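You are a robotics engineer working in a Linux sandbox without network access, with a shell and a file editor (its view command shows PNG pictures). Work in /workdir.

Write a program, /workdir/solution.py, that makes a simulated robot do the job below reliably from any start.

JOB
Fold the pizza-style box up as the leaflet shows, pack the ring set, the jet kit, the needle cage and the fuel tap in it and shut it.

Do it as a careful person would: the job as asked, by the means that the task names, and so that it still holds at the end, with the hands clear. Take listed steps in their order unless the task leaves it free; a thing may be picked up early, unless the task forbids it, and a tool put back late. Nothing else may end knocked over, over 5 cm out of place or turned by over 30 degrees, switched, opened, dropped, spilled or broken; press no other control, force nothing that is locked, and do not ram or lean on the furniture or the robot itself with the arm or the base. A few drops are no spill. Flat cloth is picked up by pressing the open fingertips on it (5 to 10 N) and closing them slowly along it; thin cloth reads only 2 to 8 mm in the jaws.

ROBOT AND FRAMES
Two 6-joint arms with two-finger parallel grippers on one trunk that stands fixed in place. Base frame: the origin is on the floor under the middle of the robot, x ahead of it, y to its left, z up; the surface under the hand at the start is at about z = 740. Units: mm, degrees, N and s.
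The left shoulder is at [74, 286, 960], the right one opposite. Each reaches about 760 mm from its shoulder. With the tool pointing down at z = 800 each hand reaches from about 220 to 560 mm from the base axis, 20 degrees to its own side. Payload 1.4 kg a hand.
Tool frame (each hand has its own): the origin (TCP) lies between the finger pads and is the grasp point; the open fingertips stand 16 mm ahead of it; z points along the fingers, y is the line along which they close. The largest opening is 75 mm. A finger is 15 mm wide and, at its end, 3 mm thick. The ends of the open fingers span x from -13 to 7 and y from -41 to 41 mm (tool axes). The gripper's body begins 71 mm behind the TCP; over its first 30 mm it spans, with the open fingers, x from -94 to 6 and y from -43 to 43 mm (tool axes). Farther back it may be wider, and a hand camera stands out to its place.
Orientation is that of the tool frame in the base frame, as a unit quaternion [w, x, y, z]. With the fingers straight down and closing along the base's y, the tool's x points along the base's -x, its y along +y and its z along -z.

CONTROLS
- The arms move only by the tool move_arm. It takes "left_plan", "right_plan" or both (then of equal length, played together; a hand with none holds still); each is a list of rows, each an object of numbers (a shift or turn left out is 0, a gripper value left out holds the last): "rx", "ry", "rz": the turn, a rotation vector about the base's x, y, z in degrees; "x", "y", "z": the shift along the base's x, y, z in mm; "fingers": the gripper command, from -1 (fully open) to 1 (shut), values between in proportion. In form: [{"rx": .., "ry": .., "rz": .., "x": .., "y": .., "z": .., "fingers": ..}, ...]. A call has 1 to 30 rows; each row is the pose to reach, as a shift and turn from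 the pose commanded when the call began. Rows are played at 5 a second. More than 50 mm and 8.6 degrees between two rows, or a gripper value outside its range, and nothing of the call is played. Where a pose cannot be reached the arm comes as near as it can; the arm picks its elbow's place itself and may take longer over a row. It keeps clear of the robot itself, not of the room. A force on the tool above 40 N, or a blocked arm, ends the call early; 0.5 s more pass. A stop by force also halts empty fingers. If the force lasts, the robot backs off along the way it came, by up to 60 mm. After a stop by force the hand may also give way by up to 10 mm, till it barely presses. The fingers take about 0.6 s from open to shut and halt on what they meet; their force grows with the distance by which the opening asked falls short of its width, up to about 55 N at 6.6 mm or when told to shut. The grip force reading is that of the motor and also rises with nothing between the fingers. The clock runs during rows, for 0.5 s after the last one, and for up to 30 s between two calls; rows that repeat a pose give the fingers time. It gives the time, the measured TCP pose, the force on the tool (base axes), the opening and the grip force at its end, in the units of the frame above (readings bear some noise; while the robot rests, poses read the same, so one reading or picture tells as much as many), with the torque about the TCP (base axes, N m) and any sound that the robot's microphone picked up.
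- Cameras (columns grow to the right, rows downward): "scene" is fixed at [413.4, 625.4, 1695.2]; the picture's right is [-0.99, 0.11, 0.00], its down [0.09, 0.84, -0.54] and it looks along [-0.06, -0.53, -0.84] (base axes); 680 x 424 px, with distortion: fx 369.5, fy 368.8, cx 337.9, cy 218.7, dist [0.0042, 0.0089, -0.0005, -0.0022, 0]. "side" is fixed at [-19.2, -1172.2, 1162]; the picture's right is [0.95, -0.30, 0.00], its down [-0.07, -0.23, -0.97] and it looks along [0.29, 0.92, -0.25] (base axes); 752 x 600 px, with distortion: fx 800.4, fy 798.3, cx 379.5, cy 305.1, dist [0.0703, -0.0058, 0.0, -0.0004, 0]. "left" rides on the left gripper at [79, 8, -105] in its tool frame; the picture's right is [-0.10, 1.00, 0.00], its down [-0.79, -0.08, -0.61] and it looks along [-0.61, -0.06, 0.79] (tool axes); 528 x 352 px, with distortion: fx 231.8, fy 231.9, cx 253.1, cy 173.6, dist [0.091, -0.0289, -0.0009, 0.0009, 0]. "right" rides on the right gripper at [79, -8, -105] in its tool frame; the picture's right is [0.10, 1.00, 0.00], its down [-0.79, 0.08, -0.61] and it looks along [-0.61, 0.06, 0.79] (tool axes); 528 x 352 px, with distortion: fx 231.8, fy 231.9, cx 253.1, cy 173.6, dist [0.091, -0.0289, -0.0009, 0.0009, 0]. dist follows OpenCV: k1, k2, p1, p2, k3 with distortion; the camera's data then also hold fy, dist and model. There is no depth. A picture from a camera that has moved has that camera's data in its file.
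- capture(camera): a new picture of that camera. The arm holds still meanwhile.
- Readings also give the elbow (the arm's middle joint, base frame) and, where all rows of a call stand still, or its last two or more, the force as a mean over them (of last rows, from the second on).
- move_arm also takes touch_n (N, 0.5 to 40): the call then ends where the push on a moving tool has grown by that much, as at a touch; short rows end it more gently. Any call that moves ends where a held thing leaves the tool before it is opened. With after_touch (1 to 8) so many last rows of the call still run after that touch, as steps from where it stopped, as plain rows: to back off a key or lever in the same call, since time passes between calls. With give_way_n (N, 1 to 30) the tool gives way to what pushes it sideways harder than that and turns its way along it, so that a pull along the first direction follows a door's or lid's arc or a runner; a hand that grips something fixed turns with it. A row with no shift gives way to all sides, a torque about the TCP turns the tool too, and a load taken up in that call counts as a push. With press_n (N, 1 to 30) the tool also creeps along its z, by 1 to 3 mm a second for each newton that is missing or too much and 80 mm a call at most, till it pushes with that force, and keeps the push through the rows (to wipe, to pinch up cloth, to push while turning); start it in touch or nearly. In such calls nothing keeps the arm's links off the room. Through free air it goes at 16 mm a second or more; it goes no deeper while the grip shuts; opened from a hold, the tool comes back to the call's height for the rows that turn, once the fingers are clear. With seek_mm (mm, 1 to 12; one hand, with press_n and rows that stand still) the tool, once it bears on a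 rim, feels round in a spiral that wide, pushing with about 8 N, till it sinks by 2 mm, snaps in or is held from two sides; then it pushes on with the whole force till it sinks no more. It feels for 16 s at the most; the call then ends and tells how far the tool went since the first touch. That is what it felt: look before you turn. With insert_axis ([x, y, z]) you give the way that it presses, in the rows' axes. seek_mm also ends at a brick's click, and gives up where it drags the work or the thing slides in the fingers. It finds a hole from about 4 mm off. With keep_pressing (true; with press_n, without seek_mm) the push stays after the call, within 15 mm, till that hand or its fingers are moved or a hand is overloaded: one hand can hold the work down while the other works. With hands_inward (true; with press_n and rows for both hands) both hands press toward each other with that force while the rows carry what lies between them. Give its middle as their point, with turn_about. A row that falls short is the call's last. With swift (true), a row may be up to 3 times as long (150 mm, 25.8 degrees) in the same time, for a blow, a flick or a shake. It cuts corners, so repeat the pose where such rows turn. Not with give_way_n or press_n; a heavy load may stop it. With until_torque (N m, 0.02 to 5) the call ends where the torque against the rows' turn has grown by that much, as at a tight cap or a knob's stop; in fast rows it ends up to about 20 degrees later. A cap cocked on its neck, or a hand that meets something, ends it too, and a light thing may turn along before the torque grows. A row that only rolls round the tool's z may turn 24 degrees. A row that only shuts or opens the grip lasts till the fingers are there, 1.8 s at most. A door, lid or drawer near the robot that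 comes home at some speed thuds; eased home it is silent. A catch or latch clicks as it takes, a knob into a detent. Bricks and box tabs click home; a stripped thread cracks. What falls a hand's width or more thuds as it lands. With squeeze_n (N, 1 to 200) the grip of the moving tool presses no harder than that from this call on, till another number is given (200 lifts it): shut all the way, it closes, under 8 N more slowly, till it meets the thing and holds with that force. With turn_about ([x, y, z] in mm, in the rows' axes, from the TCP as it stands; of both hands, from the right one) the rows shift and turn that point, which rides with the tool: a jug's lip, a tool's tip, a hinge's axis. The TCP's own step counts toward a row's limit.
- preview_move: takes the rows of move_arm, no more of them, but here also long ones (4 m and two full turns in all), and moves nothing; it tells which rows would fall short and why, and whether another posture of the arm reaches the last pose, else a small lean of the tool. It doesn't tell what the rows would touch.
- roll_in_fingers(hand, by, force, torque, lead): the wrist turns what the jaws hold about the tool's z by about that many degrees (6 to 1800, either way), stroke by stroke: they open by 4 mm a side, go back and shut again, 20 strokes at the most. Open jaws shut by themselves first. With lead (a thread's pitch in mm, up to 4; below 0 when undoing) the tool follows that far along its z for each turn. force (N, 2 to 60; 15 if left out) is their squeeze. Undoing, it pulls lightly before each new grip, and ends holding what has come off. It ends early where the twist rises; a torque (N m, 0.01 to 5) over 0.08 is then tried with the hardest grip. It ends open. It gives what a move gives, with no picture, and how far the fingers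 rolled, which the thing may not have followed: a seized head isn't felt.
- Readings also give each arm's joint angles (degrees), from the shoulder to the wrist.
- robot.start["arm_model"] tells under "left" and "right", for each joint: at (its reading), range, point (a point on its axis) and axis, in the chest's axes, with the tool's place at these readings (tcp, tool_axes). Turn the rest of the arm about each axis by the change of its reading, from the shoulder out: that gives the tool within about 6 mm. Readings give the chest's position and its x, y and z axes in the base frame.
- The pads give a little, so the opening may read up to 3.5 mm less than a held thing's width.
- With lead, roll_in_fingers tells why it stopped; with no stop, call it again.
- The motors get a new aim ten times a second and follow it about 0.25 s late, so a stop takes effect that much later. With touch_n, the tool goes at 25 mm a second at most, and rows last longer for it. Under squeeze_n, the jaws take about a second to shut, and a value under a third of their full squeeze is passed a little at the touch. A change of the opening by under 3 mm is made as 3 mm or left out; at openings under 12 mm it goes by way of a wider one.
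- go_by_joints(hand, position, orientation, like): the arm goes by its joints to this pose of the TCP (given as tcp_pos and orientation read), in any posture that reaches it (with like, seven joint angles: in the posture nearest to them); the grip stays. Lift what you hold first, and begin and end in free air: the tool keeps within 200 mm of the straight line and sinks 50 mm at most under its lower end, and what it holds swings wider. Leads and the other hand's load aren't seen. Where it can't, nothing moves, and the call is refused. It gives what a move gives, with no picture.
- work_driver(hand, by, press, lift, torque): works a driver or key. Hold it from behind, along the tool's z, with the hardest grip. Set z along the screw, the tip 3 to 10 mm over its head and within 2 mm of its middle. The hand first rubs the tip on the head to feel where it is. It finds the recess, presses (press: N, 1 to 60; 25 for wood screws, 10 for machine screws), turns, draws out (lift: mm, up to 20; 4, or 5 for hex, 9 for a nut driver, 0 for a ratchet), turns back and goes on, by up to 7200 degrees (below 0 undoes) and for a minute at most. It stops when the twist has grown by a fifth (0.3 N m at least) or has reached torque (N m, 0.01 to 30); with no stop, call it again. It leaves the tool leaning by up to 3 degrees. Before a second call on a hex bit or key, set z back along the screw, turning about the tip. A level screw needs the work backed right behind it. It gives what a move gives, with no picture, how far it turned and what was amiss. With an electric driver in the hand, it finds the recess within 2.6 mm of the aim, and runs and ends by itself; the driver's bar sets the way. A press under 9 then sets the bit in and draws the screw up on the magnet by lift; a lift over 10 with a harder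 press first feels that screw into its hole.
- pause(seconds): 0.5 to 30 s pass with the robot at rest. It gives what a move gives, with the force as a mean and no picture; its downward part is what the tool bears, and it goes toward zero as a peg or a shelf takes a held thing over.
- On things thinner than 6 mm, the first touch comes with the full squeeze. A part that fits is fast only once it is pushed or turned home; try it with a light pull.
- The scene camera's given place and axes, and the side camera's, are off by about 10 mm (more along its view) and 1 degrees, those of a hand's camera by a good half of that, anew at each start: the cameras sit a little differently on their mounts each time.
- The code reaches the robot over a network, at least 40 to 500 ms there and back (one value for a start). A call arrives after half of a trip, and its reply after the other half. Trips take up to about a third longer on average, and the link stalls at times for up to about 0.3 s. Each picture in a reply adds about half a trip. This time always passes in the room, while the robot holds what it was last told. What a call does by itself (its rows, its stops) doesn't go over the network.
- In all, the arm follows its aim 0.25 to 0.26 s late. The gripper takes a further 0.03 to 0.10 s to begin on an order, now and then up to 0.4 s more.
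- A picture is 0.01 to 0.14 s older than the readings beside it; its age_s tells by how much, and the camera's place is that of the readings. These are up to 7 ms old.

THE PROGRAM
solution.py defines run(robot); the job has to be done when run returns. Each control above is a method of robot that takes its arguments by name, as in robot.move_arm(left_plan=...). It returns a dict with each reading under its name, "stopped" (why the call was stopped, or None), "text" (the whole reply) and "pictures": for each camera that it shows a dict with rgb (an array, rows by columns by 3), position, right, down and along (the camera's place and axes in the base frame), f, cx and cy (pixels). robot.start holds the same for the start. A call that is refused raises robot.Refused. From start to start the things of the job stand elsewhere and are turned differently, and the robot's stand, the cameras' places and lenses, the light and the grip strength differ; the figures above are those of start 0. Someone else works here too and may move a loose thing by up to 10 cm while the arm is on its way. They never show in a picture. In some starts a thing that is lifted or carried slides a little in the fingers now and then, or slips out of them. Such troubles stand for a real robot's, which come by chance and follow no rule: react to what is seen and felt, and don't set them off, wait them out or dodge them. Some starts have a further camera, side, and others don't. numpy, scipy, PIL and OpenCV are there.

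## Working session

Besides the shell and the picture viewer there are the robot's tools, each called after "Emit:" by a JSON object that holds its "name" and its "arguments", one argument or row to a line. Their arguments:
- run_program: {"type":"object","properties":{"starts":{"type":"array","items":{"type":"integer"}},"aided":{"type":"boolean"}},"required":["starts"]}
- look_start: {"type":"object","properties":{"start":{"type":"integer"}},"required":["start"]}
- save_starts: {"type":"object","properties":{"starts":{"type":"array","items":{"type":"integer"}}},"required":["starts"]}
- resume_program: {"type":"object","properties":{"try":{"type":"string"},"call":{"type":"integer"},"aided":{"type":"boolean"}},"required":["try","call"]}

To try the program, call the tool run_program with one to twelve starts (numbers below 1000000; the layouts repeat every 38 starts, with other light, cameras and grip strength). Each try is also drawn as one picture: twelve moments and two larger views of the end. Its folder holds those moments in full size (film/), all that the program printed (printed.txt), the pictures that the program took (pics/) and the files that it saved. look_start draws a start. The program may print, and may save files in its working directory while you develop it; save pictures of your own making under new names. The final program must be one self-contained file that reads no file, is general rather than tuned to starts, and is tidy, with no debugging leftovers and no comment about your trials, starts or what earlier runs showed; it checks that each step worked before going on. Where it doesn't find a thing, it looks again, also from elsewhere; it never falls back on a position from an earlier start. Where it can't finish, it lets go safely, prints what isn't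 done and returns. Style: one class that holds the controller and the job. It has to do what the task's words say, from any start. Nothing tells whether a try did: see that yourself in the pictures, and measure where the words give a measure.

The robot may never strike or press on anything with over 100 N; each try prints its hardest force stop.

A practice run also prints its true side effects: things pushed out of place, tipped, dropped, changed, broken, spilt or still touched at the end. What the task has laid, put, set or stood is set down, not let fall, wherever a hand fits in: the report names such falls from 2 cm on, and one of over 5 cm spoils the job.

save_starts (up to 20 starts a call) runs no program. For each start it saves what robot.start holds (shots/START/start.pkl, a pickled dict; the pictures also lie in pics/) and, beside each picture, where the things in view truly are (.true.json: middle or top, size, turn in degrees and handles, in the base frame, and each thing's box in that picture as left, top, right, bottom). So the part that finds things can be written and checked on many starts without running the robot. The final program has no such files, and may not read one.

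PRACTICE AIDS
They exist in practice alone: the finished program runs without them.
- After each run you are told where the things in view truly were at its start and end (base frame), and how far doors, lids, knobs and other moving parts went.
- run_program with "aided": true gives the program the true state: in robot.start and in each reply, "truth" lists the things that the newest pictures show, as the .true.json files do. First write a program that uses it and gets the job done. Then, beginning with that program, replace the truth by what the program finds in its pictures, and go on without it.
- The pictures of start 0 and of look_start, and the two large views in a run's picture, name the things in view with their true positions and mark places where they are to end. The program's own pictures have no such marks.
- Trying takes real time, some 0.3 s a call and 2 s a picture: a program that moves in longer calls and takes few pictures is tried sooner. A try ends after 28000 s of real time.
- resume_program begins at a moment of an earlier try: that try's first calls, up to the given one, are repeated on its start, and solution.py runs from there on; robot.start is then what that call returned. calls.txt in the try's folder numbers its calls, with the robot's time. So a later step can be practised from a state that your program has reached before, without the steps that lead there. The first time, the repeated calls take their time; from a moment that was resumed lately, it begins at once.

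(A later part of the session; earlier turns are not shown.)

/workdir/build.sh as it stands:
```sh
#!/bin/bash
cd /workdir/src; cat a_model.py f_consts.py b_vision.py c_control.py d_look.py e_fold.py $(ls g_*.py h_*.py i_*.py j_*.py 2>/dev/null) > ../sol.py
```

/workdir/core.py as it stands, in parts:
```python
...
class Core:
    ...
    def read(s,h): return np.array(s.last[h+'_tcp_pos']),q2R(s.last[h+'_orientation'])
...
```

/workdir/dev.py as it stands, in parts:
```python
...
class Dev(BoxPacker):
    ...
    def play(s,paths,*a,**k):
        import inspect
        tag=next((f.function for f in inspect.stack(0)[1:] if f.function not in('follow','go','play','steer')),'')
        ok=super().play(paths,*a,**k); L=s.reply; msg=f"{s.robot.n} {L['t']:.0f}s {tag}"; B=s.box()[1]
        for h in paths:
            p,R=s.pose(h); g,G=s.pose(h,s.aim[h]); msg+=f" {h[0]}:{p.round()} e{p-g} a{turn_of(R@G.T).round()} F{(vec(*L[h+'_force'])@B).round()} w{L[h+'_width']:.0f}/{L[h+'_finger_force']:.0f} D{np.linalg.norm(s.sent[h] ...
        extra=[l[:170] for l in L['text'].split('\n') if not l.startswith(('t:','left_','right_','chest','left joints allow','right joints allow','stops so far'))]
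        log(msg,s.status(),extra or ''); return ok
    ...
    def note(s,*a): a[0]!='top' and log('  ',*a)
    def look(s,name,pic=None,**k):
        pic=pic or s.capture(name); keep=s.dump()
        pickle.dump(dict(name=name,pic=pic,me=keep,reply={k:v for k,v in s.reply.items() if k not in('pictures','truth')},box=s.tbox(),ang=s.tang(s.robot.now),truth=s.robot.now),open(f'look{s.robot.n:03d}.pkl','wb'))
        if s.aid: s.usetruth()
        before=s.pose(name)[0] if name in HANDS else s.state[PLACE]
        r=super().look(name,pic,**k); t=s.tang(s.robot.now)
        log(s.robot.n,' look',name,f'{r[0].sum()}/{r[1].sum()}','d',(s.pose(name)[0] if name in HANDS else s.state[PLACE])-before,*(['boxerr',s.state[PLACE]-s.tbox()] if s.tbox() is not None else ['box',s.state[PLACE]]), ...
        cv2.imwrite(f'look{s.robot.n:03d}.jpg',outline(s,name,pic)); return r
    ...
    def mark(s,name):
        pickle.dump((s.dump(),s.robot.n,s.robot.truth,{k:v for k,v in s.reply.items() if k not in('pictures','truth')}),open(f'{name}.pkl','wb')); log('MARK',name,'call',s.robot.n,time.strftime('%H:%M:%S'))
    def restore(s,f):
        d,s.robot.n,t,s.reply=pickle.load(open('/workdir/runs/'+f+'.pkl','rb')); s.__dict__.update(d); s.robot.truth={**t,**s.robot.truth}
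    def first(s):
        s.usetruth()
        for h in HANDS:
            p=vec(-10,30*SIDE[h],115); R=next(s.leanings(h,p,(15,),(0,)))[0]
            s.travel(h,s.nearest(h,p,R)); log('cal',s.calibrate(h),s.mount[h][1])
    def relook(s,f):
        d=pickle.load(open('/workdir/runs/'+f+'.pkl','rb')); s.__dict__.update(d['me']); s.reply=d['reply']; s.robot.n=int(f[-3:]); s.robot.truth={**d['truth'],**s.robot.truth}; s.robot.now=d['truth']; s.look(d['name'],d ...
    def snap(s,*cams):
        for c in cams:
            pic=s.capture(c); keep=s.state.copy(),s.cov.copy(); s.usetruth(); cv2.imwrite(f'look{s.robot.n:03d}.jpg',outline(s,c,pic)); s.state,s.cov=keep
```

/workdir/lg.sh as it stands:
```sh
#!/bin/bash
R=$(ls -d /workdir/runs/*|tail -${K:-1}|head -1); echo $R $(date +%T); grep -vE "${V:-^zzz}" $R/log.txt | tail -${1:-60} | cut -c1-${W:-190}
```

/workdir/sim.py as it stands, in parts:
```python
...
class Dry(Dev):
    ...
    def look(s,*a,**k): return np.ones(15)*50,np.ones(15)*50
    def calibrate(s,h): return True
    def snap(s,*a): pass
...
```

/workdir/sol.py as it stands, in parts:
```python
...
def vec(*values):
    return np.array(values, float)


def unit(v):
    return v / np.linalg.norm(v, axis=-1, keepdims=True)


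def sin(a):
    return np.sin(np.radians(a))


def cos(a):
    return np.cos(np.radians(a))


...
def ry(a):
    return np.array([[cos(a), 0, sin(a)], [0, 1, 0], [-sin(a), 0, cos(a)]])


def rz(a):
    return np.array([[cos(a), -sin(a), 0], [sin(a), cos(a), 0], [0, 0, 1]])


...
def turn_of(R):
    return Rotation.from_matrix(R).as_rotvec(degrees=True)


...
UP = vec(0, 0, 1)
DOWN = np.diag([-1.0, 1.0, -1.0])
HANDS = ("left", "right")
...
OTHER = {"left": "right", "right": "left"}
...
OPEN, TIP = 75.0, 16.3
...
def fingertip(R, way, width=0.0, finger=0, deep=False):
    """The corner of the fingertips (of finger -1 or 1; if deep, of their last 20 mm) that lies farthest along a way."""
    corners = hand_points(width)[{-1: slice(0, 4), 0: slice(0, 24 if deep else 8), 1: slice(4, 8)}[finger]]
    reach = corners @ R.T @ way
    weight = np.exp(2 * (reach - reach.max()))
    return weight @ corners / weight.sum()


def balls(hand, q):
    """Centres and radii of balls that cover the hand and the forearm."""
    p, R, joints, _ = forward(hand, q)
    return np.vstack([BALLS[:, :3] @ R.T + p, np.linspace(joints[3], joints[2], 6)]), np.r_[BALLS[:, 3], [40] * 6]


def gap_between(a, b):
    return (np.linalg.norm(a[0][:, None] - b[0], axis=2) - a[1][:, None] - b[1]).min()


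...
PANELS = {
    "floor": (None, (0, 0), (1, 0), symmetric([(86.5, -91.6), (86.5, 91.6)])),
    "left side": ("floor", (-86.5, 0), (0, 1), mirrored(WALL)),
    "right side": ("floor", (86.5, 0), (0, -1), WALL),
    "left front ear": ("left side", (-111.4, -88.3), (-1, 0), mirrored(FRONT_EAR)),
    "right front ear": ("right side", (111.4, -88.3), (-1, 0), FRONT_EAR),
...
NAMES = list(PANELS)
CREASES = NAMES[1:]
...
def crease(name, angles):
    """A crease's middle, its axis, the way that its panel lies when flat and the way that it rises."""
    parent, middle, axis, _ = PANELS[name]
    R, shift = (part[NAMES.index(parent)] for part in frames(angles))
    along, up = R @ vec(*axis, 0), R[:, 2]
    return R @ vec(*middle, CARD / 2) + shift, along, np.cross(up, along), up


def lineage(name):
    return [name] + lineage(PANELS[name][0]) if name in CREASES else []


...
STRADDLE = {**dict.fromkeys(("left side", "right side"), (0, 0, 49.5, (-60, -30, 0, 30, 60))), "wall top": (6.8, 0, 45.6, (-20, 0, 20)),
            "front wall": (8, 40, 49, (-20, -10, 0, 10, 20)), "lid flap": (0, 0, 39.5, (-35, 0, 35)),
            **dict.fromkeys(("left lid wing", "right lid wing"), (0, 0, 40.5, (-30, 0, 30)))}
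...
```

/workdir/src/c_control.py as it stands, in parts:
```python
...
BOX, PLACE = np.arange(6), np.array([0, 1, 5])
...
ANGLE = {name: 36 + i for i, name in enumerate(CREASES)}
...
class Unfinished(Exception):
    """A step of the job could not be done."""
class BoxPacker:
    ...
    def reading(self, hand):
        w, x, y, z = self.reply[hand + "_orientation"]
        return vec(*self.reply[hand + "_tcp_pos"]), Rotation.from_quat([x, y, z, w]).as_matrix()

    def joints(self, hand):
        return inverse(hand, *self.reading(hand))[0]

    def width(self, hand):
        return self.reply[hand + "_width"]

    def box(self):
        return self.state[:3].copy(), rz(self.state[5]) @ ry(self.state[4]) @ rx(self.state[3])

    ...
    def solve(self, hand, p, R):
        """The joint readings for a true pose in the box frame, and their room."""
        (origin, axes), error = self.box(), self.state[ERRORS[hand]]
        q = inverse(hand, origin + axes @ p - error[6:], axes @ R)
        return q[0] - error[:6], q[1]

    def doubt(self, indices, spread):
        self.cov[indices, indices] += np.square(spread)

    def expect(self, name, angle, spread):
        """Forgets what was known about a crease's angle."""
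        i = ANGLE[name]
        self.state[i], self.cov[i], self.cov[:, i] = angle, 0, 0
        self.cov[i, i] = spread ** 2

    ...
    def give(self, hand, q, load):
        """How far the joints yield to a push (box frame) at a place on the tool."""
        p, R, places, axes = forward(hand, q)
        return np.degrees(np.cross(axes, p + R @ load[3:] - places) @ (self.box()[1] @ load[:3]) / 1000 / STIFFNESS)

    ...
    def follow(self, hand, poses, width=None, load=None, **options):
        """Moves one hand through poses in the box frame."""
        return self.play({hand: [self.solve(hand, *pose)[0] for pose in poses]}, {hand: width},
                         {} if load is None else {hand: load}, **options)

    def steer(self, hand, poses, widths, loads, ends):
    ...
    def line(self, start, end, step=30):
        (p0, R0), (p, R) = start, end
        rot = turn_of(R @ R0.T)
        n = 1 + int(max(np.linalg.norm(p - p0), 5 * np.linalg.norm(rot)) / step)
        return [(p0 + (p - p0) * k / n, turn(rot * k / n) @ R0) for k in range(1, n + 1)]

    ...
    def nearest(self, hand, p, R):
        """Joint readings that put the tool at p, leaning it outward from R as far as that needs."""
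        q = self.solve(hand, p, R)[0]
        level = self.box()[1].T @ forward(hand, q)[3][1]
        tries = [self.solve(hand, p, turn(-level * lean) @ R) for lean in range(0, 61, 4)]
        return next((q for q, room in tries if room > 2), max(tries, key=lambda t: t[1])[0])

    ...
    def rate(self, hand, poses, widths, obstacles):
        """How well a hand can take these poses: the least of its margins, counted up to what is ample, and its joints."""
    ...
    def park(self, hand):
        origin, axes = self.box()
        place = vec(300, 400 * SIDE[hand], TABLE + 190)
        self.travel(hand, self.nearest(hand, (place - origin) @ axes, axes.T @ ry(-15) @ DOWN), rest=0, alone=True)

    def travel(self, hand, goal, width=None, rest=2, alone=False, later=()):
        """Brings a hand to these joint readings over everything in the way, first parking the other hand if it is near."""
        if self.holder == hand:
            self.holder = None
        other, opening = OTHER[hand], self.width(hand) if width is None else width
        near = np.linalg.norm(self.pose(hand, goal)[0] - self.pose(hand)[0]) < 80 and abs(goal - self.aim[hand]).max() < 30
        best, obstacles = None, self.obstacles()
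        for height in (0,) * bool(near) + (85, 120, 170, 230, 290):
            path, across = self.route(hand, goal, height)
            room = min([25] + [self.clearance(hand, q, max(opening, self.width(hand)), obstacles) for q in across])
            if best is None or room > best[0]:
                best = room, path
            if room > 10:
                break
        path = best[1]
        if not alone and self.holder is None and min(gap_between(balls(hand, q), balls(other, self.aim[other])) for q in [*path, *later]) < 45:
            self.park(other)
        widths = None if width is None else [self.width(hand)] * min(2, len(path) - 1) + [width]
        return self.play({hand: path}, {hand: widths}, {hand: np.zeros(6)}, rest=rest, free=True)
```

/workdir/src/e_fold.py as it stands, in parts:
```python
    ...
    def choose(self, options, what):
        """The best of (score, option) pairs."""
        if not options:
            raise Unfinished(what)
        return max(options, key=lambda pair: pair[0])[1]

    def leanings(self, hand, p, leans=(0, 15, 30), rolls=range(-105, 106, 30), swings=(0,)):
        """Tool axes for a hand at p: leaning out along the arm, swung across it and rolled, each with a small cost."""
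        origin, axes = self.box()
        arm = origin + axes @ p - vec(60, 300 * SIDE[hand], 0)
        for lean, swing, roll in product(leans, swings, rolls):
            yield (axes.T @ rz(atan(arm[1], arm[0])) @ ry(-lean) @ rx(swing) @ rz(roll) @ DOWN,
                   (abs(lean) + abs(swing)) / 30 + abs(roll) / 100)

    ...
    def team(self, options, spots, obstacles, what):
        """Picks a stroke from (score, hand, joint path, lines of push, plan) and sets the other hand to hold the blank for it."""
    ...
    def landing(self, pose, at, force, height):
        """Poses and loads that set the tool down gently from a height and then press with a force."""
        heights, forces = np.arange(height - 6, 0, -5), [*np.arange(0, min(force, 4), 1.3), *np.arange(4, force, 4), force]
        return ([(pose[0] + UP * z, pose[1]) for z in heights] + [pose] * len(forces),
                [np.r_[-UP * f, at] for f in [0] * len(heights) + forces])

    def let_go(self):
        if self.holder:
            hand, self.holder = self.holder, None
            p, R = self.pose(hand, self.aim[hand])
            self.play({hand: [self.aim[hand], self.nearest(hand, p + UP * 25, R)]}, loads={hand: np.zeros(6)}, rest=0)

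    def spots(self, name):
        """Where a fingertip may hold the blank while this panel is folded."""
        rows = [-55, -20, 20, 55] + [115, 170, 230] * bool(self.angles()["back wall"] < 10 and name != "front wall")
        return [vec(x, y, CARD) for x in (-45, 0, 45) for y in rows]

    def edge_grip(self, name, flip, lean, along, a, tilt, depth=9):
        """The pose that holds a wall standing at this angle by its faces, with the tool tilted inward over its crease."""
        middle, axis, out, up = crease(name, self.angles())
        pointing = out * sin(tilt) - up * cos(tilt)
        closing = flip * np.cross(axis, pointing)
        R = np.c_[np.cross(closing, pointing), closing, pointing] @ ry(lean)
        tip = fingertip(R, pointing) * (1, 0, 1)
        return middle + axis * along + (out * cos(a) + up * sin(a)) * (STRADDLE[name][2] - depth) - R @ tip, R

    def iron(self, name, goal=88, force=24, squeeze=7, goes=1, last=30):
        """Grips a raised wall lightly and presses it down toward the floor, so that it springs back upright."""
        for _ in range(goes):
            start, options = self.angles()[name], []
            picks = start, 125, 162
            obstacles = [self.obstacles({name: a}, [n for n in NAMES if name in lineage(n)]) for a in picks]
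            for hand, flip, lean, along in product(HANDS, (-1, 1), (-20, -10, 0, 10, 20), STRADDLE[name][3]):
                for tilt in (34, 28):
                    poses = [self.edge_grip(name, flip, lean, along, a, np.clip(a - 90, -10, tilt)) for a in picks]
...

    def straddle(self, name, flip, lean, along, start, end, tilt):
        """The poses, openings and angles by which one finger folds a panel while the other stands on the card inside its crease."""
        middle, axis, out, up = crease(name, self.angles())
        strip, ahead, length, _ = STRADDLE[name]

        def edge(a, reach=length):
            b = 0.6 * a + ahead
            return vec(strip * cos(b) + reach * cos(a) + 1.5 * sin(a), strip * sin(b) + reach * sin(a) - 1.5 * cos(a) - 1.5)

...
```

View /workdir/v/m.png

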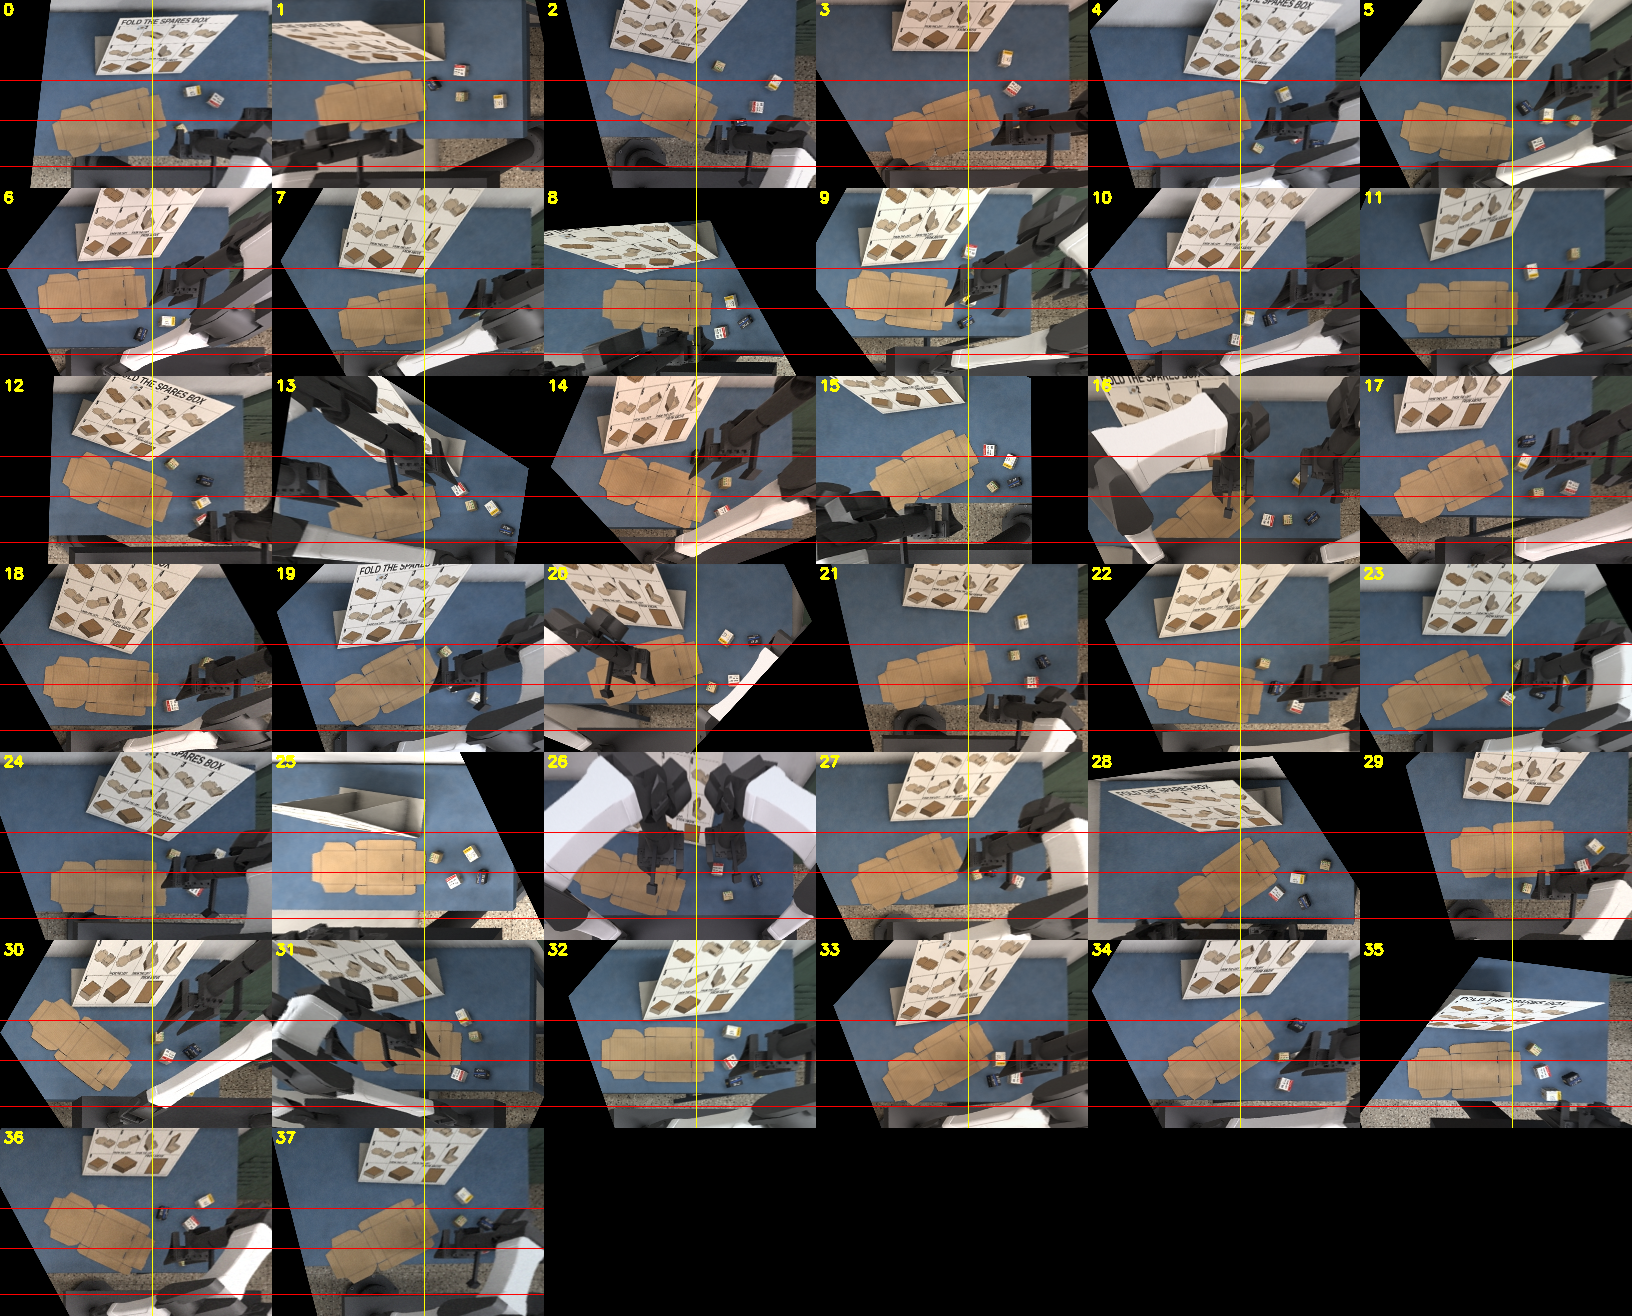

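```bash
cd /workdir && python3 - <<'E'
s=open('src/c_control.py').read()
s=s.replace('''        return self.play({hand: [self.solve(hand, *pose)[0] for pose in poses]}, {hand: width},
                         {} if load is None else {hand: load}, **options)
''','''        return self.play({hand: [self.nearest(hand, *pose) for pose in poses]}, {hand: width},
                         {} if load is None else {hand: load}, **options)

    def grip(self, hand, width, squeeze=200):
        """Moves the fingers alone and returns their opening."""
        self.reply = self.robot.move_arm(**{hand + "_plan": [{"fingers": 1 - 2 * width / OPEN}]}, squeeze_n=squeeze)
        if self.reply["stopped"]:
            self.resume()
        return self.width(hand)

    def resume(self):
        """Takes up the measured poses as the commanded ones, as the robot does after a stop."""
        for h in HANDS:
            self.sent[h], self.aim[h], self.adrift[h], self.load[h] = self.reading(h), self.joints(h), 4.0, np.zeros(6)
''')
s=s.replace('''            for h in HANDS:
                if self.reply["stopped"] or any(key.startswith(h + " hand out of reach") for key in self.reply):
                    self.sent[h], self.aim[h], self.adrift[h], whole = self.reading(h), self.joints(h), 4.0, False
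                    self.load[h] = np.zeros(6)
''','''            for h in HANDS:
                if self.reply["stopped"] or any(key.startswith(h + " hand out of reach") for key in self.reply):
                    self.resume(h)
                    whole = False
''')
s=s.replace('''        if self.reply["stopped"]:
            self.resume()
        return self.width(hand)

    def resume(self):
        """Takes up the measured poses as the commanded ones, as the robot does after a stop."""
        for h in HANDS:
''','''        if self.reply["stopped"]:
            self.resume(*HANDS)
        return self.width(hand)

    def resume(self, *hands):
        """Takes up the measured poses as the commanded ones, as the robot does after a stop."""
        for h in hands:
''')
s=s.replace('''        q = self.solve(hand, p, R)[0]
        level =''','''        q, room = self.solve(hand, p, R)
        if room > 0:
            return q
        level =''')
open('src/c_control.py','w').write(s)

s=open('src/e_fold.py').read()
a=s.index('    def iron(self'); b=s.index('    def straddle(')
new='''    def iron(self, name, goal=88, force=21, goes=1):
        """Grips a raised wall lightly and presses it down toward the floor, so that it springs back upright."""
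        for _ in range(goes):
            start, options = self.angles()[name], []
            obstacles = [self.obstacles({name: a}, [n for n in NAMES if name in lineage(n)]) for a in (start, 125, 160)]
            for hand, flip, lean, along in product(HANDS, (-1, 1), (-20, -10, 0, 10, 20), STRADDLE[name][3]):
                for tilt, last in ((32, 0), (32, 12), (24, 0)):
                    poses = [self.edge_grip(name, flip, lean, along, *pair) for pair in ((start, max(start - 90, -10)), (125, tilt), (160, last))]
                    score, path = self.rate(hand, poses, (30, 3, 10), obstacles)
                    if score > 0:
                        away = abs(path[0] - self.aim[hand]).max()
                        soft = abs(self.give(hand, path[2], np.r_[-UP * force, 0, 0, TIP])[1:4].sum())
                        options.append((min(score, 8) + (tilt - last - soft) / 3 - abs(lean) / 4 - abs(along) / 50 - min(away, 40) / 10,
                                        (hand, flip, lean, along, tilt, last)))
                        break
            hand, *grip, tilt, last = self.choose(options, f"reach the {name}")
            self.let_go()
            p, R = self.edge_grip(name, *grip, start, max(start - 90, -10))
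            self.travel(hand, self.nearest(hand, p + UP * 35, R), 34)
            self.look(hand)
            start = self.angles()[name]
            p, R = self.edge_grip(name, *grip, start, max(start - 90, -10))
            self.follow(hand, [(p - R[:, 2] * z, R) for z in (26, 16, 7, 0)], free=True)
            self.note(self.grip(hand, 0, 8))
            angles = [*np.arange(start + 7, 130, 7), 133, 137, 141, 145, 149, 153, 157, 160, 160]
            tilts = [min(max(a - 87, -10), np.interp(a, (128, 149), (tilt, last))) for a in angles]
            loads = [np.r_[-UP * np.interp(a, (70, 110, 130, 147, 160), (1, 3, 7, 13, force)), 0, 0, TIP] for a in angles]
            self.follow(hand, [self.edge_grip(name, *grip, *pair) for pair in zip(angles, tilts)], load=loads)
            self.snap(hand)
            poses = [self.edge_grip(name, *grip, a, last) for a in (155, 148, 135, 120, 105, 92)]
            poses += [(poses[-1][0] + UP * z, poses[-1][1]) for z in (20, 45, 60)]
            self.follow(hand, poses, [14, 14, 30], [loads[-1] * f for f in (0.6, 0.3, 0.1, 0)], free=True, squeeze_n=200)
            self.doubt(PLACE, (8, 8, 2))
            self.expect(name, goal, 10)
            self.look(hand)

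    def ear_grip(self, name, flip, wall, a):
        """The upright pose that holds an ear by its faces, for this angle of its wall and of the ear."""
        middle, axis, out, up = crease(name, {PANELS[name][0]: wall})
        closing = flip * unit((up * cos(a) - out * sin(a)) * (1, 1, 0))
        return middle + (out * cos(a) + up * sin(a)) * 36 + axis * np.sign(axis[2]) * 23, np.c_[np.cross(UP, closing), closing, -UP]

    def turn_ear(self, name, end=152, goes=3):
        """Grips an ear, turns it in well past its place, and brings it back to stand square."""
        wall = PANELS[name][0]
        for _ in range(goes):
            lean, start = self.angles()[wall], self.angles()[name]
            picks, options = np.linspace(start, end, 7), []
            obstacles = [self.obstacles({name: a, wall: 88}, [name, wall]) for a in picks]
            for hand, flip in product(HANDS, (-1, 1)):
                score, path = self.rate(hand, [self.ear_grip(name, flip, lean if a == start else 87, a) for a in picks], 3, obstacles)
                if score > 0 and abs(np.diff(path, axis=0)).max() < 60:
                    options.append((score - min(abs(path[0] - self.aim[hand]).max(), 60) / 20, hand, path, [(np.zeros(3), np.zeros(3))], flip))
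            hand, flip = self.team(options, self.spots(name), obstacles[-1:], f"reach the {name} with both hands")
            p, R = self.ear_grip(name, flip, lean, start)
            self.travel(hand, self.nearest(hand, p + UP * 34, R), 34)
            self.look(hand)
            lean, start = self.angles()[wall], self.angles()[name]
            p, R = self.ear_grip(name, flip, lean, start)
            self.follow(hand, [(p + UP * z, R) for z in (26, 16, 7, 0)], free=True)
            self.note(self.grip(hand, 0, 18))
            angles = [*np.arange(start + 4, end - 4, 8), end, end]
            self.follow(hand, [self.ear_grip(name, flip, 87, a) for a in angles])
            self.follow(hand, [self.ear_grip(name, flip, 87 if a > 100 else 91, a) for a in (*range(end - 8, 88, -8), 86)])
            p, R = self.pose(hand)
            self.grip(hand, 26)
            self.follow(hand, [(p + UP * z, R) for z in (15, 35, 55)], free=True)
            self.doubt(PLACE, (3, 3, 1))
            self.expect(name, 82, 10)
            self.expect(wall, 88, 5)
            self.look(hand)
            if 72 < self.angles()[name] < 94:
                return
        raise Unfinished(f"turn in the {name}")

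    def slide(self, goal, goes=5):
        """Slides and turns the blank to a place (x, y, turn in the base frame) under two fingertips."""
        for _ in range(goes):
            miss = goal - self.state[PLACE]
            if np.linalg.norm(miss / (12, 15, 3.5)) < 1:
                return
            self.let_go()
            obstacles, options = [self.obstacles(), self.obstacles(dict.fromkeys(CREASES, 0))], []

            def carried(pose, share):
                return rz(miss[2] * share) @ pose[0] + self.box()[1].T @ vec(*miss[:2], 0) * share, rz(miss[2] * share) @ pose[1]

            for hand, spot, roll, lean in product(HANDS, self.spots("floor")[3:10], range(0, 360, 30), (-30, -15, 0, 15)):
                R = rz(roll) @ DOWN @ ry(lean)
                pose = spot - R @ (fingertip(R, -UP) * (1, 0, 1)), R
                for share in (1, 0.6, 0.3):
                    score, path = self.rate(hand, [pose, carried(pose, share)], 44, obstacles)
                    if score > 2 and abs(path[1] - path[0]).max() < 120:
                        cost = abs(lean) / 8 + np.linalg.norm(spot[:2] - (0, 30)) / 30 + abs(path[0] - self.aim[hand]).max() / 30
                        options.append((score + 30 * share - cost, (hand, pose, share, path)))
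                    if score > 2 or len(path) < 2:
                        break
            hand, pose, share, path = self.choose(options, "slide the blank")
            self.travel(hand, self.nearest(hand, pose[0] + UP * 16, pose[1]), 44, rest=0, later=path)
            tip, (p, R) = fingertip(pose[1], -UP) * (1, 0, 1), carried(pose, share)
            way = self.line(pose, (p, R), 18)
            poses, loads = self.landing(pose, tip, 9, 16)
            loads += [np.r_[(p - pose[0]) * 4 / max(np.linalg.norm(p - pose[0]), 15) - UP * 9, tip]] * (len(way) + 1) + [np.r_[-UP * 4, tip], np.zeros(6)]
            self.follow(hand, poses + way + [way[-1]] * 3 + [(p + UP * z, R) for z in (25, 60)], load=loads, free=True)
            self.state[PLACE] += miss * share
            self.doubt(PLACE, (8, 8, 4))
            self.look(hand)
        raise Unfinished("slide the blank to where it can be folded")

'''
open('src/e_fold.py','w').write((s[:a]+new+s[b:]).replace("along, a, tilt, depth=9)","along, a, tilt, depth=12)"))
s=open('sim.py').read()
s=s.replace("    def calibrate(s,h)","    def grip(s,h,w,*a): s.reply[h+'_width']=w; return max(w,3)\n    def calibrate(s,h)")
open('sim.py','w').write(s)
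E
./build.sh; cat > solution.py <<'E'
import sys; sys.path.insert(0,'/workdir')
from dev import *
def run(robot):
    s=Dev(robot); s.restore('034_start7/dragged')
    s.slide(vec(385,-100,12)); s.mark('slid')
    s.iron('right side'); s.iron('left side'); s.mark('ironed')
    s.slide(vec(385,-100,12))
    s.turn_ear('right front ear',goes=1); s.mark('rfe'); s.turn_ear('left front ear',goes=1); s.mark('ears')
E
python3 sim.py 7 2>&1 | grep -E "choose|strokes|rror|Unf"
```

```text
choose slide the blank 268 39.6 right [1. 20. 19.] 1
choose reach the right side 30 9.5 right 1 0 0 32 0
choose reach the left side 47 11.7 right 1 0 0 32 0
strokes [0, 1]
choose reach the right front ear with both hands 1 36.1 right [-45. 229. 19.] 1 101 0
strokes [0, 1]
choose reach the left front ear with both hands 1 37.0 right 1 84 0
```

Emit:
{"name": "resume_program", "arguments": {
  "try": "034_start7",
  "call": 54,
  "aided": true
}}

```text
start 7: the program crashed; ended at 201 s after 16 calls; force stops 0; side effects: none; picture: runs/039_start7/film.png
truly, at the start (base frame, mm): pizza-style box middle [380.0, 66.0, 741.0], turned 10.0 degrees; ring set middle [274.0, -379.0, 749.0], turned 7.0 degrees; pizza-style box inside top [379.0, 67.0, 743.0], turned 10.0 degrees; jet kit middle [302.0, -273.0, 750.0], turned 102.0 degrees; needle cage middle [389.0, -245.0, 750.0], turned -100.0 degrees; fuel tap middle [463.0, -367.0, 750.0], turned -101.0 degrees; pizza-style box left side middle [270.0, 47.0, 741.0], turned to 0.0 degrees (shut 90.0, open 0.0); pizza-style box left front ear middle [289.0, -69.0, 741.0], turned to -0.0 degrees (shut 90.0, open 0.0); pizza-style box front wall middle [399.0, -49.0, 741.0], turned to -0.0 degrees (shut 90.0, open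 0.0); pizza-style box wall top middle [403.0, -77.0, 741.0], turned to -0.0 degrees (shut 90.0, open 0.0); pizza-style box inner wall middle [408.0, -104.0, 741.0], turned to 0.0 degrees (shut 90.0, open 0.0); pizza-style box left back ear middle [251.0, 161.0, 741.0], turned to 0.0 degrees (shut 90.0, open 0.0); pizza-style box back wall middle [360.0, 180.0, 741.0], turned to -0.0 degrees (shut 90.0, open 0.0); pizza-style box right side middle [489.0, 84.0, 741.0], turned to 0.0 degrees (shut 90.0, open 0.0); pizza-style box right front ear middle [508.0, -32.0, 741.0], turned to -0.0 degrees (shut 90.0, open 0.0); pizza-style box right back ear middle [470.0, 198.0, 741.0], turned to 0.0 degrees (shut 90.0, open 0.0)
truly, at the end (base frame, mm): pizza-style box middle [384.0, -95.0, 741.0], turned 8.0 degrees; ring set middle [274.0, -379.0, 749.0], turned 7.0 degrees; pizza-style box inside top [383.0, -93.0, 743.0], turned 8.0 degrees; jet kit middle [302.0, -285.0, 750.0], turned 94.0 degrees; needle cage middle [395.0, -314.0, 750.0], turned -77.0 degrees; fuel tap middle [463.0, -367.0, 750.0], turned -101.0 degrees; pizza-style box left side middle [292.0, -107.0, 766.0], turned to 76.7 degrees (shut 90.0, open 0.0); pizza-style box right side middle [476.0, -83.0, 765.0], turned to 74.3 degrees (shut 90.0, open 0.0); pizza-style box back wall middle [368.0, 20.0, 741.0], turned to 0.0 degrees (shut 90.0, open 0.0); pizza-style box left back ear middle [277.0, 7.0, 765.0], turned to -0.8 degrees (shut 90.0, open 0.0); pizza-style box right back ear middle [462.0, 32.0, 765.0], turned to -2.8 degrees (shut 90.0, open 0.0); pizza-style box front wall middle [399.0, -210.0, 742.0], turned to 0.3 degrees (shut 90.0, open 0.0); pizza-style box left front ear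 middle [308.0, -224.0, 765.0], turned to 0.1 degrees (shut 90.0, open 0.0); pizza-style box right front ear middle [493.0, -199.0, 765.0], turned to -2.8 degrees (shut 90.0, open 0.0); pizza-style box wall top middle [403.0, -238.0, 742.0], turned to 0.0 degrees (shut 90.0, open 0.0); pizza-style box inner wall middle [407.0, -265.0, 742.0], turned to -0.0 degrees (shut 90.0, open 0.0)
truly, parts that move: pizza-style box left side turns from 90 (shut) to 0 (open) degrees: 0 at the start, 0 to 77.4 on the way, 76.7 at the end; pizza-style box left front ear turns from 90 (shut) to 0 (open) degrees: -0 at the start, -0.8 to 0.1 on the way, 0.1 at the end; pizza-style box front wall turns from 90 (shut) to 0 (open) degrees: -0 at the start, -0 to 0.8 on the way, 0.3 at the end; pizza-style box wall top turns from 90 (shut) to 0 (open) degrees: -0 at the start, -0 to -0 on the way, 0 at the end; pizza-style box inner wall turns from 90 (shut) to 0 (open) degrees: 0 at the start, -0.1 to 0 on the way, -0 at the end; pizza-style box left back ear turns from 90 (shut) to 0 (open) degrees: 0 at the start, -0.8 to 0 on the way, -0.8 at the end; pizza-style box back wall turns from 90 (shut) to 0 (open) degrees: -0 at the start, -0 to 0.2 on the way, 0 at the end; pizza-style box right side turns from 90 (shut) to 0 (open) degrees: 0 at the start, 0 to 74.5 on the way, 74.3 at the end
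Traceback (most recent call last):
  File "solution.py", line 5, in run
    s.slide(vec(385,-100,12)); s.mark('slid')
    ~~~~~~~^^^^^^^^^^^^^^^^^^
  File "/workdir/sol.py", line 902, in slide
    raise Unfinished("slide the blank to where it can be folded")
sol.Unfinished: slide the blank to where it can be folded
```

```bash
cd /workdir && V=strokes ./lg.sh 70
```

```text
/workdir/runs/039_start7 09:27:30
start 09:26:19
choose slide the blank 268 39.6 right [1. 20. 19.] 1
55 164s travel l:[-25 437 190] e[1.9 1 0.2] a[1 0 0] F[4 0 2] w0/42 D2 | 385 -28 8
56 167s travel r:[-5 19 34] e[-5.4 -0.6 -1.7] a[-1 1 0] F[2 0 1] w44/0 D11 | 385 -28 8
57 172s slide r:[-4 -52 86] e[6.6 -0.6 6.9] a[0 -2 1] F[1 2 -2] w44/0 D15 | 381 -81 7
58 look right 128/181 d [5.1 0.9 -1.3] boxerr [-0.2 -0.1 -0. ] | 381 -81 7
choose slide the blank 270 41.4 right [1. 20. 19.] 1
59 175s travel r:[-9 17 27] e[-9.9 -2.8 -8.5] a[-1 2 0] F[0 -1 2] w44/0 D7 | 381 -81 7
60 179s slide r:[-1 2 77] e[-2.4 1.3 -2.1] a[0 0 0] F[-1 1 -2] w44/0 D17 | 383 -91 8
61 look right 127/189 d [0.7 0.1 0.7] boxerr [-0.2 -0.1 -0.4] | 383 -91 8
choose slide the blank 270 41.3 right [1. 20. 19.] 1
62 182s travel r:[-8 15 28] e[-8.8 -5.3 -7.8] a[-1 3 0] F[0 -1 1] w44/0 D7 | 383 -91 8
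63 186s slide r:[0 14 79] e[0.1 3 -0.4] a[0 0 0] F[0 1 -2] w44/0 D16 | 383 -94 8
64 look right 133/186 d [0.1 -0. 0.3] boxerr [-0.1 -0. -0.2] | 383 -94 8
choose slide the blank 270 41.3 right [1. 20. 19.] 1
65 189s travel r:[-10 16 28] e[-11 -3.5 -7.7] a[-1 3 0] F[1 -1 2] w44/0 D8 | 383 -94 8
66 193s slide r:[1 14 80] e[0.8 0.2 0.2] a[0 0 0] F[-1 0 -2] w44/0 D15 | 384 -94 8
67 look right 130/187 d [0.4 0.8 0. ] boxerr [-0.1 -0.2 -0.1] | 384 -94 8
choose slide the blank 269 41.3 right [1. 20. 19.] 1
68 196s travel r:[-9 15 25] e[-9.2 -5.2 -10 ] a[-1 3 0] F[1 0 1] w44/0 D7 | 384 -94 8
69 200s slide r:[-2 13 79] e[-1.9 -0.7 0 ] a[0 0 0] F[-3 1 -2] w44/0 D16 | 384 -95 8
70 look right 128/189 d [-0.1 -0.7 -0.1] boxerr [-0.2 0.1 -0.1] | 384 -95 8
```

```bash
cd /workdir
python3 - <<'E'
s=open('src/e_fold.py').read()
a=s.index('    def slide(self'); b=s.index('    def straddle(')
new='''    def take_wall(self, hand, name, grip, squeeze):
        """Comes down over a raised wall's edge and grips it."""
        def pose():
            a = self.angles()[name]
            return self.edge_grip(name, *grip, a, np.clip(a - 90, -10, 0))

        self.let_go()
        self.travel(hand, self.nearest(hand, pose()[0] + UP * 35, pose()[1]), 34)
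        self.look(hand)
        p, R = pose()
        self.follow(hand, [(p - R[:, 2] * z, R) for z in (26, 16, 7, 0)], free=True)
        return self.grip(hand, 0, squeeze) > 1.2

    def slide(self, goal, goes=5):
        """Slides and turns the box to a place (x, y, turn in the base frame) by one of its raised sides."""
        def carried(pose, share):
            miss = (goal - self.state[PLACE]) * share
            return rz(miss[2]) @ pose[0] + self.box()[1].T @ vec(*miss[:2], 0), rz(miss[2]) @ pose[1]

        for _ in range(goes):
            if np.linalg.norm((goal - self.state[PLACE]) / (12, 18, 5)) < 1:
                return
            options = []
            for name in (n for n in ("left side", "right side") if self.angles()[n] > 55):
                a = self.angles()[name]
                obstacles = [self.obstacles({}, [n for n in NAMES if name in lineage(n)]), self.obstacles(dict.fromkeys(CREASES, 0))]
                for hand, *grip in product(HANDS, (-1, 1), (-30, -15, 0, 15, 30), (-50, -25, 0, 25, 50)):
                    pose = self.edge_grip(name, *grip, a, np.clip(a - 90, -10, 0))
                    for share in (1, 0.6, 0.3):
                        score, path = self.rate(hand, [pose, carried(pose, share)], 30, obstacles)
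                        if score > 2 and abs(path[1] - path[0]).max() < 120:
                            cost = abs(grip[1]) / 8 + abs(grip[2] - 25) / 30 + abs(path[0] - self.aim[hand]).max() / 30
                            options.append((score + 30 * share - cost, (hand, name, grip, share, path)))
                        if score > 2 or len(path) < 2:
                            break
            hand, name, grip, share, path = self.choose(options, "move the box")
            self.make_room(hand, path)
            if self.take_wall(hand, name, grip, 30):
                p, R = self.pose(hand)
                end = carried((p + UP * 3, R), share)
                self.follow(hand, [(p + UP * 3, R)] + self.line((p + UP * 3, R), end, 20) + [(end[0] - UP * 3, end[1])], free=True)
                (p1, R1), (origin, axes) = self.pose(hand), self.box()
                swing = turn_of(R1 @ R.T)[2]
                self.state[PLACE] += (*(axes @ (p1 - rz(swing) @ p))[:2], swing)
            p, R = self.pose(hand)
            self.grip(hand, 30)
            self.follow(hand, [(p + UP * z, R) for z in (15, 35, 55)], free=True)
            self.doubt(PLACE, (6, 6, 3))
            self.doubt(ANGLE[name], 6)
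            self.look(hand)
        raise Unfinished("move the box to where it can be folded")

    def drag(self, shift):
        """Slides the flat blank by a fingertip; the shift is in the base frame."""
        self.let_go()
        step, obstacles = self.box()[1].T @ vec(*shift, 0), [self.obstacles()]
        options = []
        for hand, spot in product(HANDS, self.spots("floor")):
            for R, cost in self.leanings(hand, spot):
                p = spot - R @ fingertip(R, -UP)
                score, path = self.rate(hand, [(p, R), (p + step, R)], 0, obstacles)
                if score > 2:
                    options.append((score - cost - np.linalg.norm(spot[:2] - (0, 40)) / 30 - abs(path[0] - self.aim[hand]).max() / 30, (hand, (p, R), path)))
        hand, (p, R), path = self.choose(options, "slide the blank")
        self.travel(hand, self.nearest(hand, p + UP * 16, R), 0, rest=0, later=path)
        tip, way = fingertip(R, -UP), self.line((p, R), (p + step, R), 15)
        poses, loads = self.landing((p, R), tip, 8, 16)
        loads += [np.r_[unit(step) * 5 - UP * 8, tip]] * (len(way) + 1) + [np.r_[-UP * 4, tip], np.zeros(6)]
        self.follow(hand, poses + way + [way[-1]] * 3 + [(p + step + UP * z, R) for z in (25, 60)], load=loads, free=True)
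        self.state[:2] += shift
        self.doubt(PLACE, (8, 8, 3))
        self.look(hand)

'''
s=s[:a]+new+s[b:]
a=s.index("            self.let_go()\n            p, R = self.edge_grip(name, *grip, start"); b=s.index("            angles = [*np.arange(start + 7, 130, 7)")
s=s[:a]+"            self.note(self.take_wall(hand, name, grip, 8), self.width(hand))\n"+s[b:]
open('src/e_fold.py','w').write(s)
s=open('src/c_control.py').read()
s=s.replace('''        if not alone and self.holder is None and min(gap_between(balls(hand, q), balls(other, self.aim[other])) for q in [*path, *later]) < 45:
            self.park(other)
''','''        if not alone and self.holder is None:
            self.make_room(hand, [*path, *later])
''').replace("        other, opening = OTHER[hand], self.width","        opening = self.width").replace('''    def travel(self''','''    def make_room(self, hand, path):
        """Parks the other hand if it is near this hand's path."""
        other = OTHER[hand]
        if min(gap_between(balls(hand, q), balls(other, self.aim[other])) for q in path) < 45:
            self.let_go()
            self.park(other)

    def travel(self''')
open('src/c_control.py','w').write(s)
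E
./build.sh; python3 sim.py 7 2>&1 | grep -E "choose|strokes|rror|Unf"
```

```text
choose move the box 63 41.3 left left side 1
choose reach the right side 28 9.5 right 1 0 0 32 0
choose reach the left side 48 11.7 right 1 0 0 32 0
strokes [0, 1]
choose reach the right front ear with both hands 1 36.1 right [-45. 229. 19.] 1 101 0
strokes [0, 1]
choose reach the left front ear with both hands 1 37.0 right 1 84 0
```

Emit:
{"name": "resume_program", "arguments": {
  "try": "034_start7",
  "call": 54,
  "aided": true
}}

```text
start 7: the program ran to its end; ended at 268 s after 45 calls; force stops 1, the hardest at 40 N; side effects: po box lid is still touched; picture: runs/040_start7/film.png
truly, at the start (base frame, mm): pizza-style box middle [380.0, 66.0, 741.0], turned 10.0 degrees; ring set middle [274.0, -379.0, 749.0], turned 7.0 degrees; pizza-style box inside top [379.0, 67.0, 743.0], turned 10.0 degrees; jet kit middle [302.0, -273.0, 750.0], turned 102.0 degrees; needle cage middle [389.0, -245.0, 750.0], turned -100.0 degrees; fuel tap middle [463.0, -367.0, 750.0], turned -101.0 degrees; pizza-style box left side middle [270.0, 47.0, 741.0], turned to 0.0 degrees (shut 90.0, open 0.0); pizza-style box left front ear middle [289.0, -69.0, 741.0], turned to -0.0 degrees (shut 90.0, open 0.0); pizza-style box front wall middle [399.0, -49.0, 741.0], turned to -0.0 degrees (shut 90.0, open 0.0); pizza-style box wall top middle [403.0, -77.0, 741.0], turned to -0.0 degrees (shut 90.0, open 0.0); pizza-style box inner wall middle [408.0, -104.0, 741.0], turned to 0.0 degrees (shut 90.0, open 0.0); pizza-style box left back ear middle [251.0, 161.0, 741.0], turned to 0.0 degrees (shut 90.0, open 0.0); pizza-style box back wall middle [360.0,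 180.0, 741.0], turned to -0.0 degrees (shut 90.0, open 0.0); pizza-style box right side middle [489.0, 84.0, 741.0], turned to 0.0 degrees (shut 90.0, open 0.0); pizza-style box right front ear middle [508.0, -32.0, 741.0], turned to -0.0 degrees (shut 90.0, open 0.0); pizza-style box right back ear middle [470.0, 198.0, 741.0], turned to 0.0 degrees (shut 90.0, open 0.0)
truly, at the end (base frame, mm): pizza-style box middle [384.0, -98.0, 742.0], turned 10.0 degrees; ring set middle [274.0, -379.0, 749.0], turned 7.0 degrees; pizza-style box inside top [384.0, -97.0, 743.0], turned 10.0 degrees; jet kit middle [279.0, -279.0, 750.0], turned 112.0 degrees; needle cage middle [404.0, -321.0, 750.0], turned -79.0 degrees; fuel tap middle [463.0, -367.0, 750.0], turned -101.0 degrees; pizza-style box lid middle [344.0, 125.0, 741.0], turned to 1.1 degrees (shut 90.0, open 0.0); pizza-style box left lid wing middle [243.0, 110.0, 742.0], turned to 0.2 degrees (shut 90.0, open 0.0); pizza-style box left front ear middle [338.0, -202.0, 772.0], turned to 79.9 degrees (shut 90.0, open 0.0); pizza-style box lid flap middle [325.0, 230.0, 741.0], turned to 0.1 degrees (shut 90.0, open 0.0); pizza-style box front wall middle [405.0, -213.0, 742.0], turned to 0.6 degrees (shut 90.0, open 0.0); pizza-style box back wall middle [363.0, 16.0, 742.0], turned to -1.3 degrees (shut 90.0, open 0.0); pizza-style box left back ear middle [273.0, -1.0, 766.0], turned to -0.7 degrees (shut 90.0, open 0.0); pizza-style box left side middle [294.0, -115.0, 766.0], turned to 77.5 degrees (shut 90.0, open 0.0); pizza-style box wall top middle [409.0, -240.0, 742.0], turned to -0.0 degrees (shut 90.0, open 0.0); pizza-style box right front ear middle [464.0, -179.0, 772.0], turned to 79.6 degrees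 (shut 90.0, open 0.0)
truly, parts that move: pizza-style box left side turns from 90 (shut) to 0 (open) degrees: 0 at the start, 0 to 93.8 on the way, 77.5 at the end; pizza-style box left front ear turns from 90 (shut) to 0 (open) degrees: -0 at the start, -0.8 to 151.8 on the way, 79.9 at the end; pizza-style box front wall turns from 90 (shut) to 0 (open) degrees: -0 at the start, -0 to 1.3 on the way, 0.6 at the end; pizza-style box wall top turns from 90 (shut) to 0 (open) degrees: -0 at the start, -0 to -0 on the way, -0 at the end; pizza-style box inner wall turns from 90 (shut) to 0 (open) degrees: 0 at the start, -0.1 to 0 on the way, -0.1 at the end; pizza-style box left back ear turns from 90 (shut) to 0 (open) degrees: 0 at the start, -0.8 to 0 on the way, -0.7 at the end; pizza-style box back wall turns from 90 (shut) to 0 (open) degrees: -0 at the start, -5.1 to 0.2 on the way, -1.3 at the end; pizza-style box right side turns from 90 (shut) to 0 (open) degrees: 0 at the start, 0 to 92.9 on the way, 75.7 at the end
```

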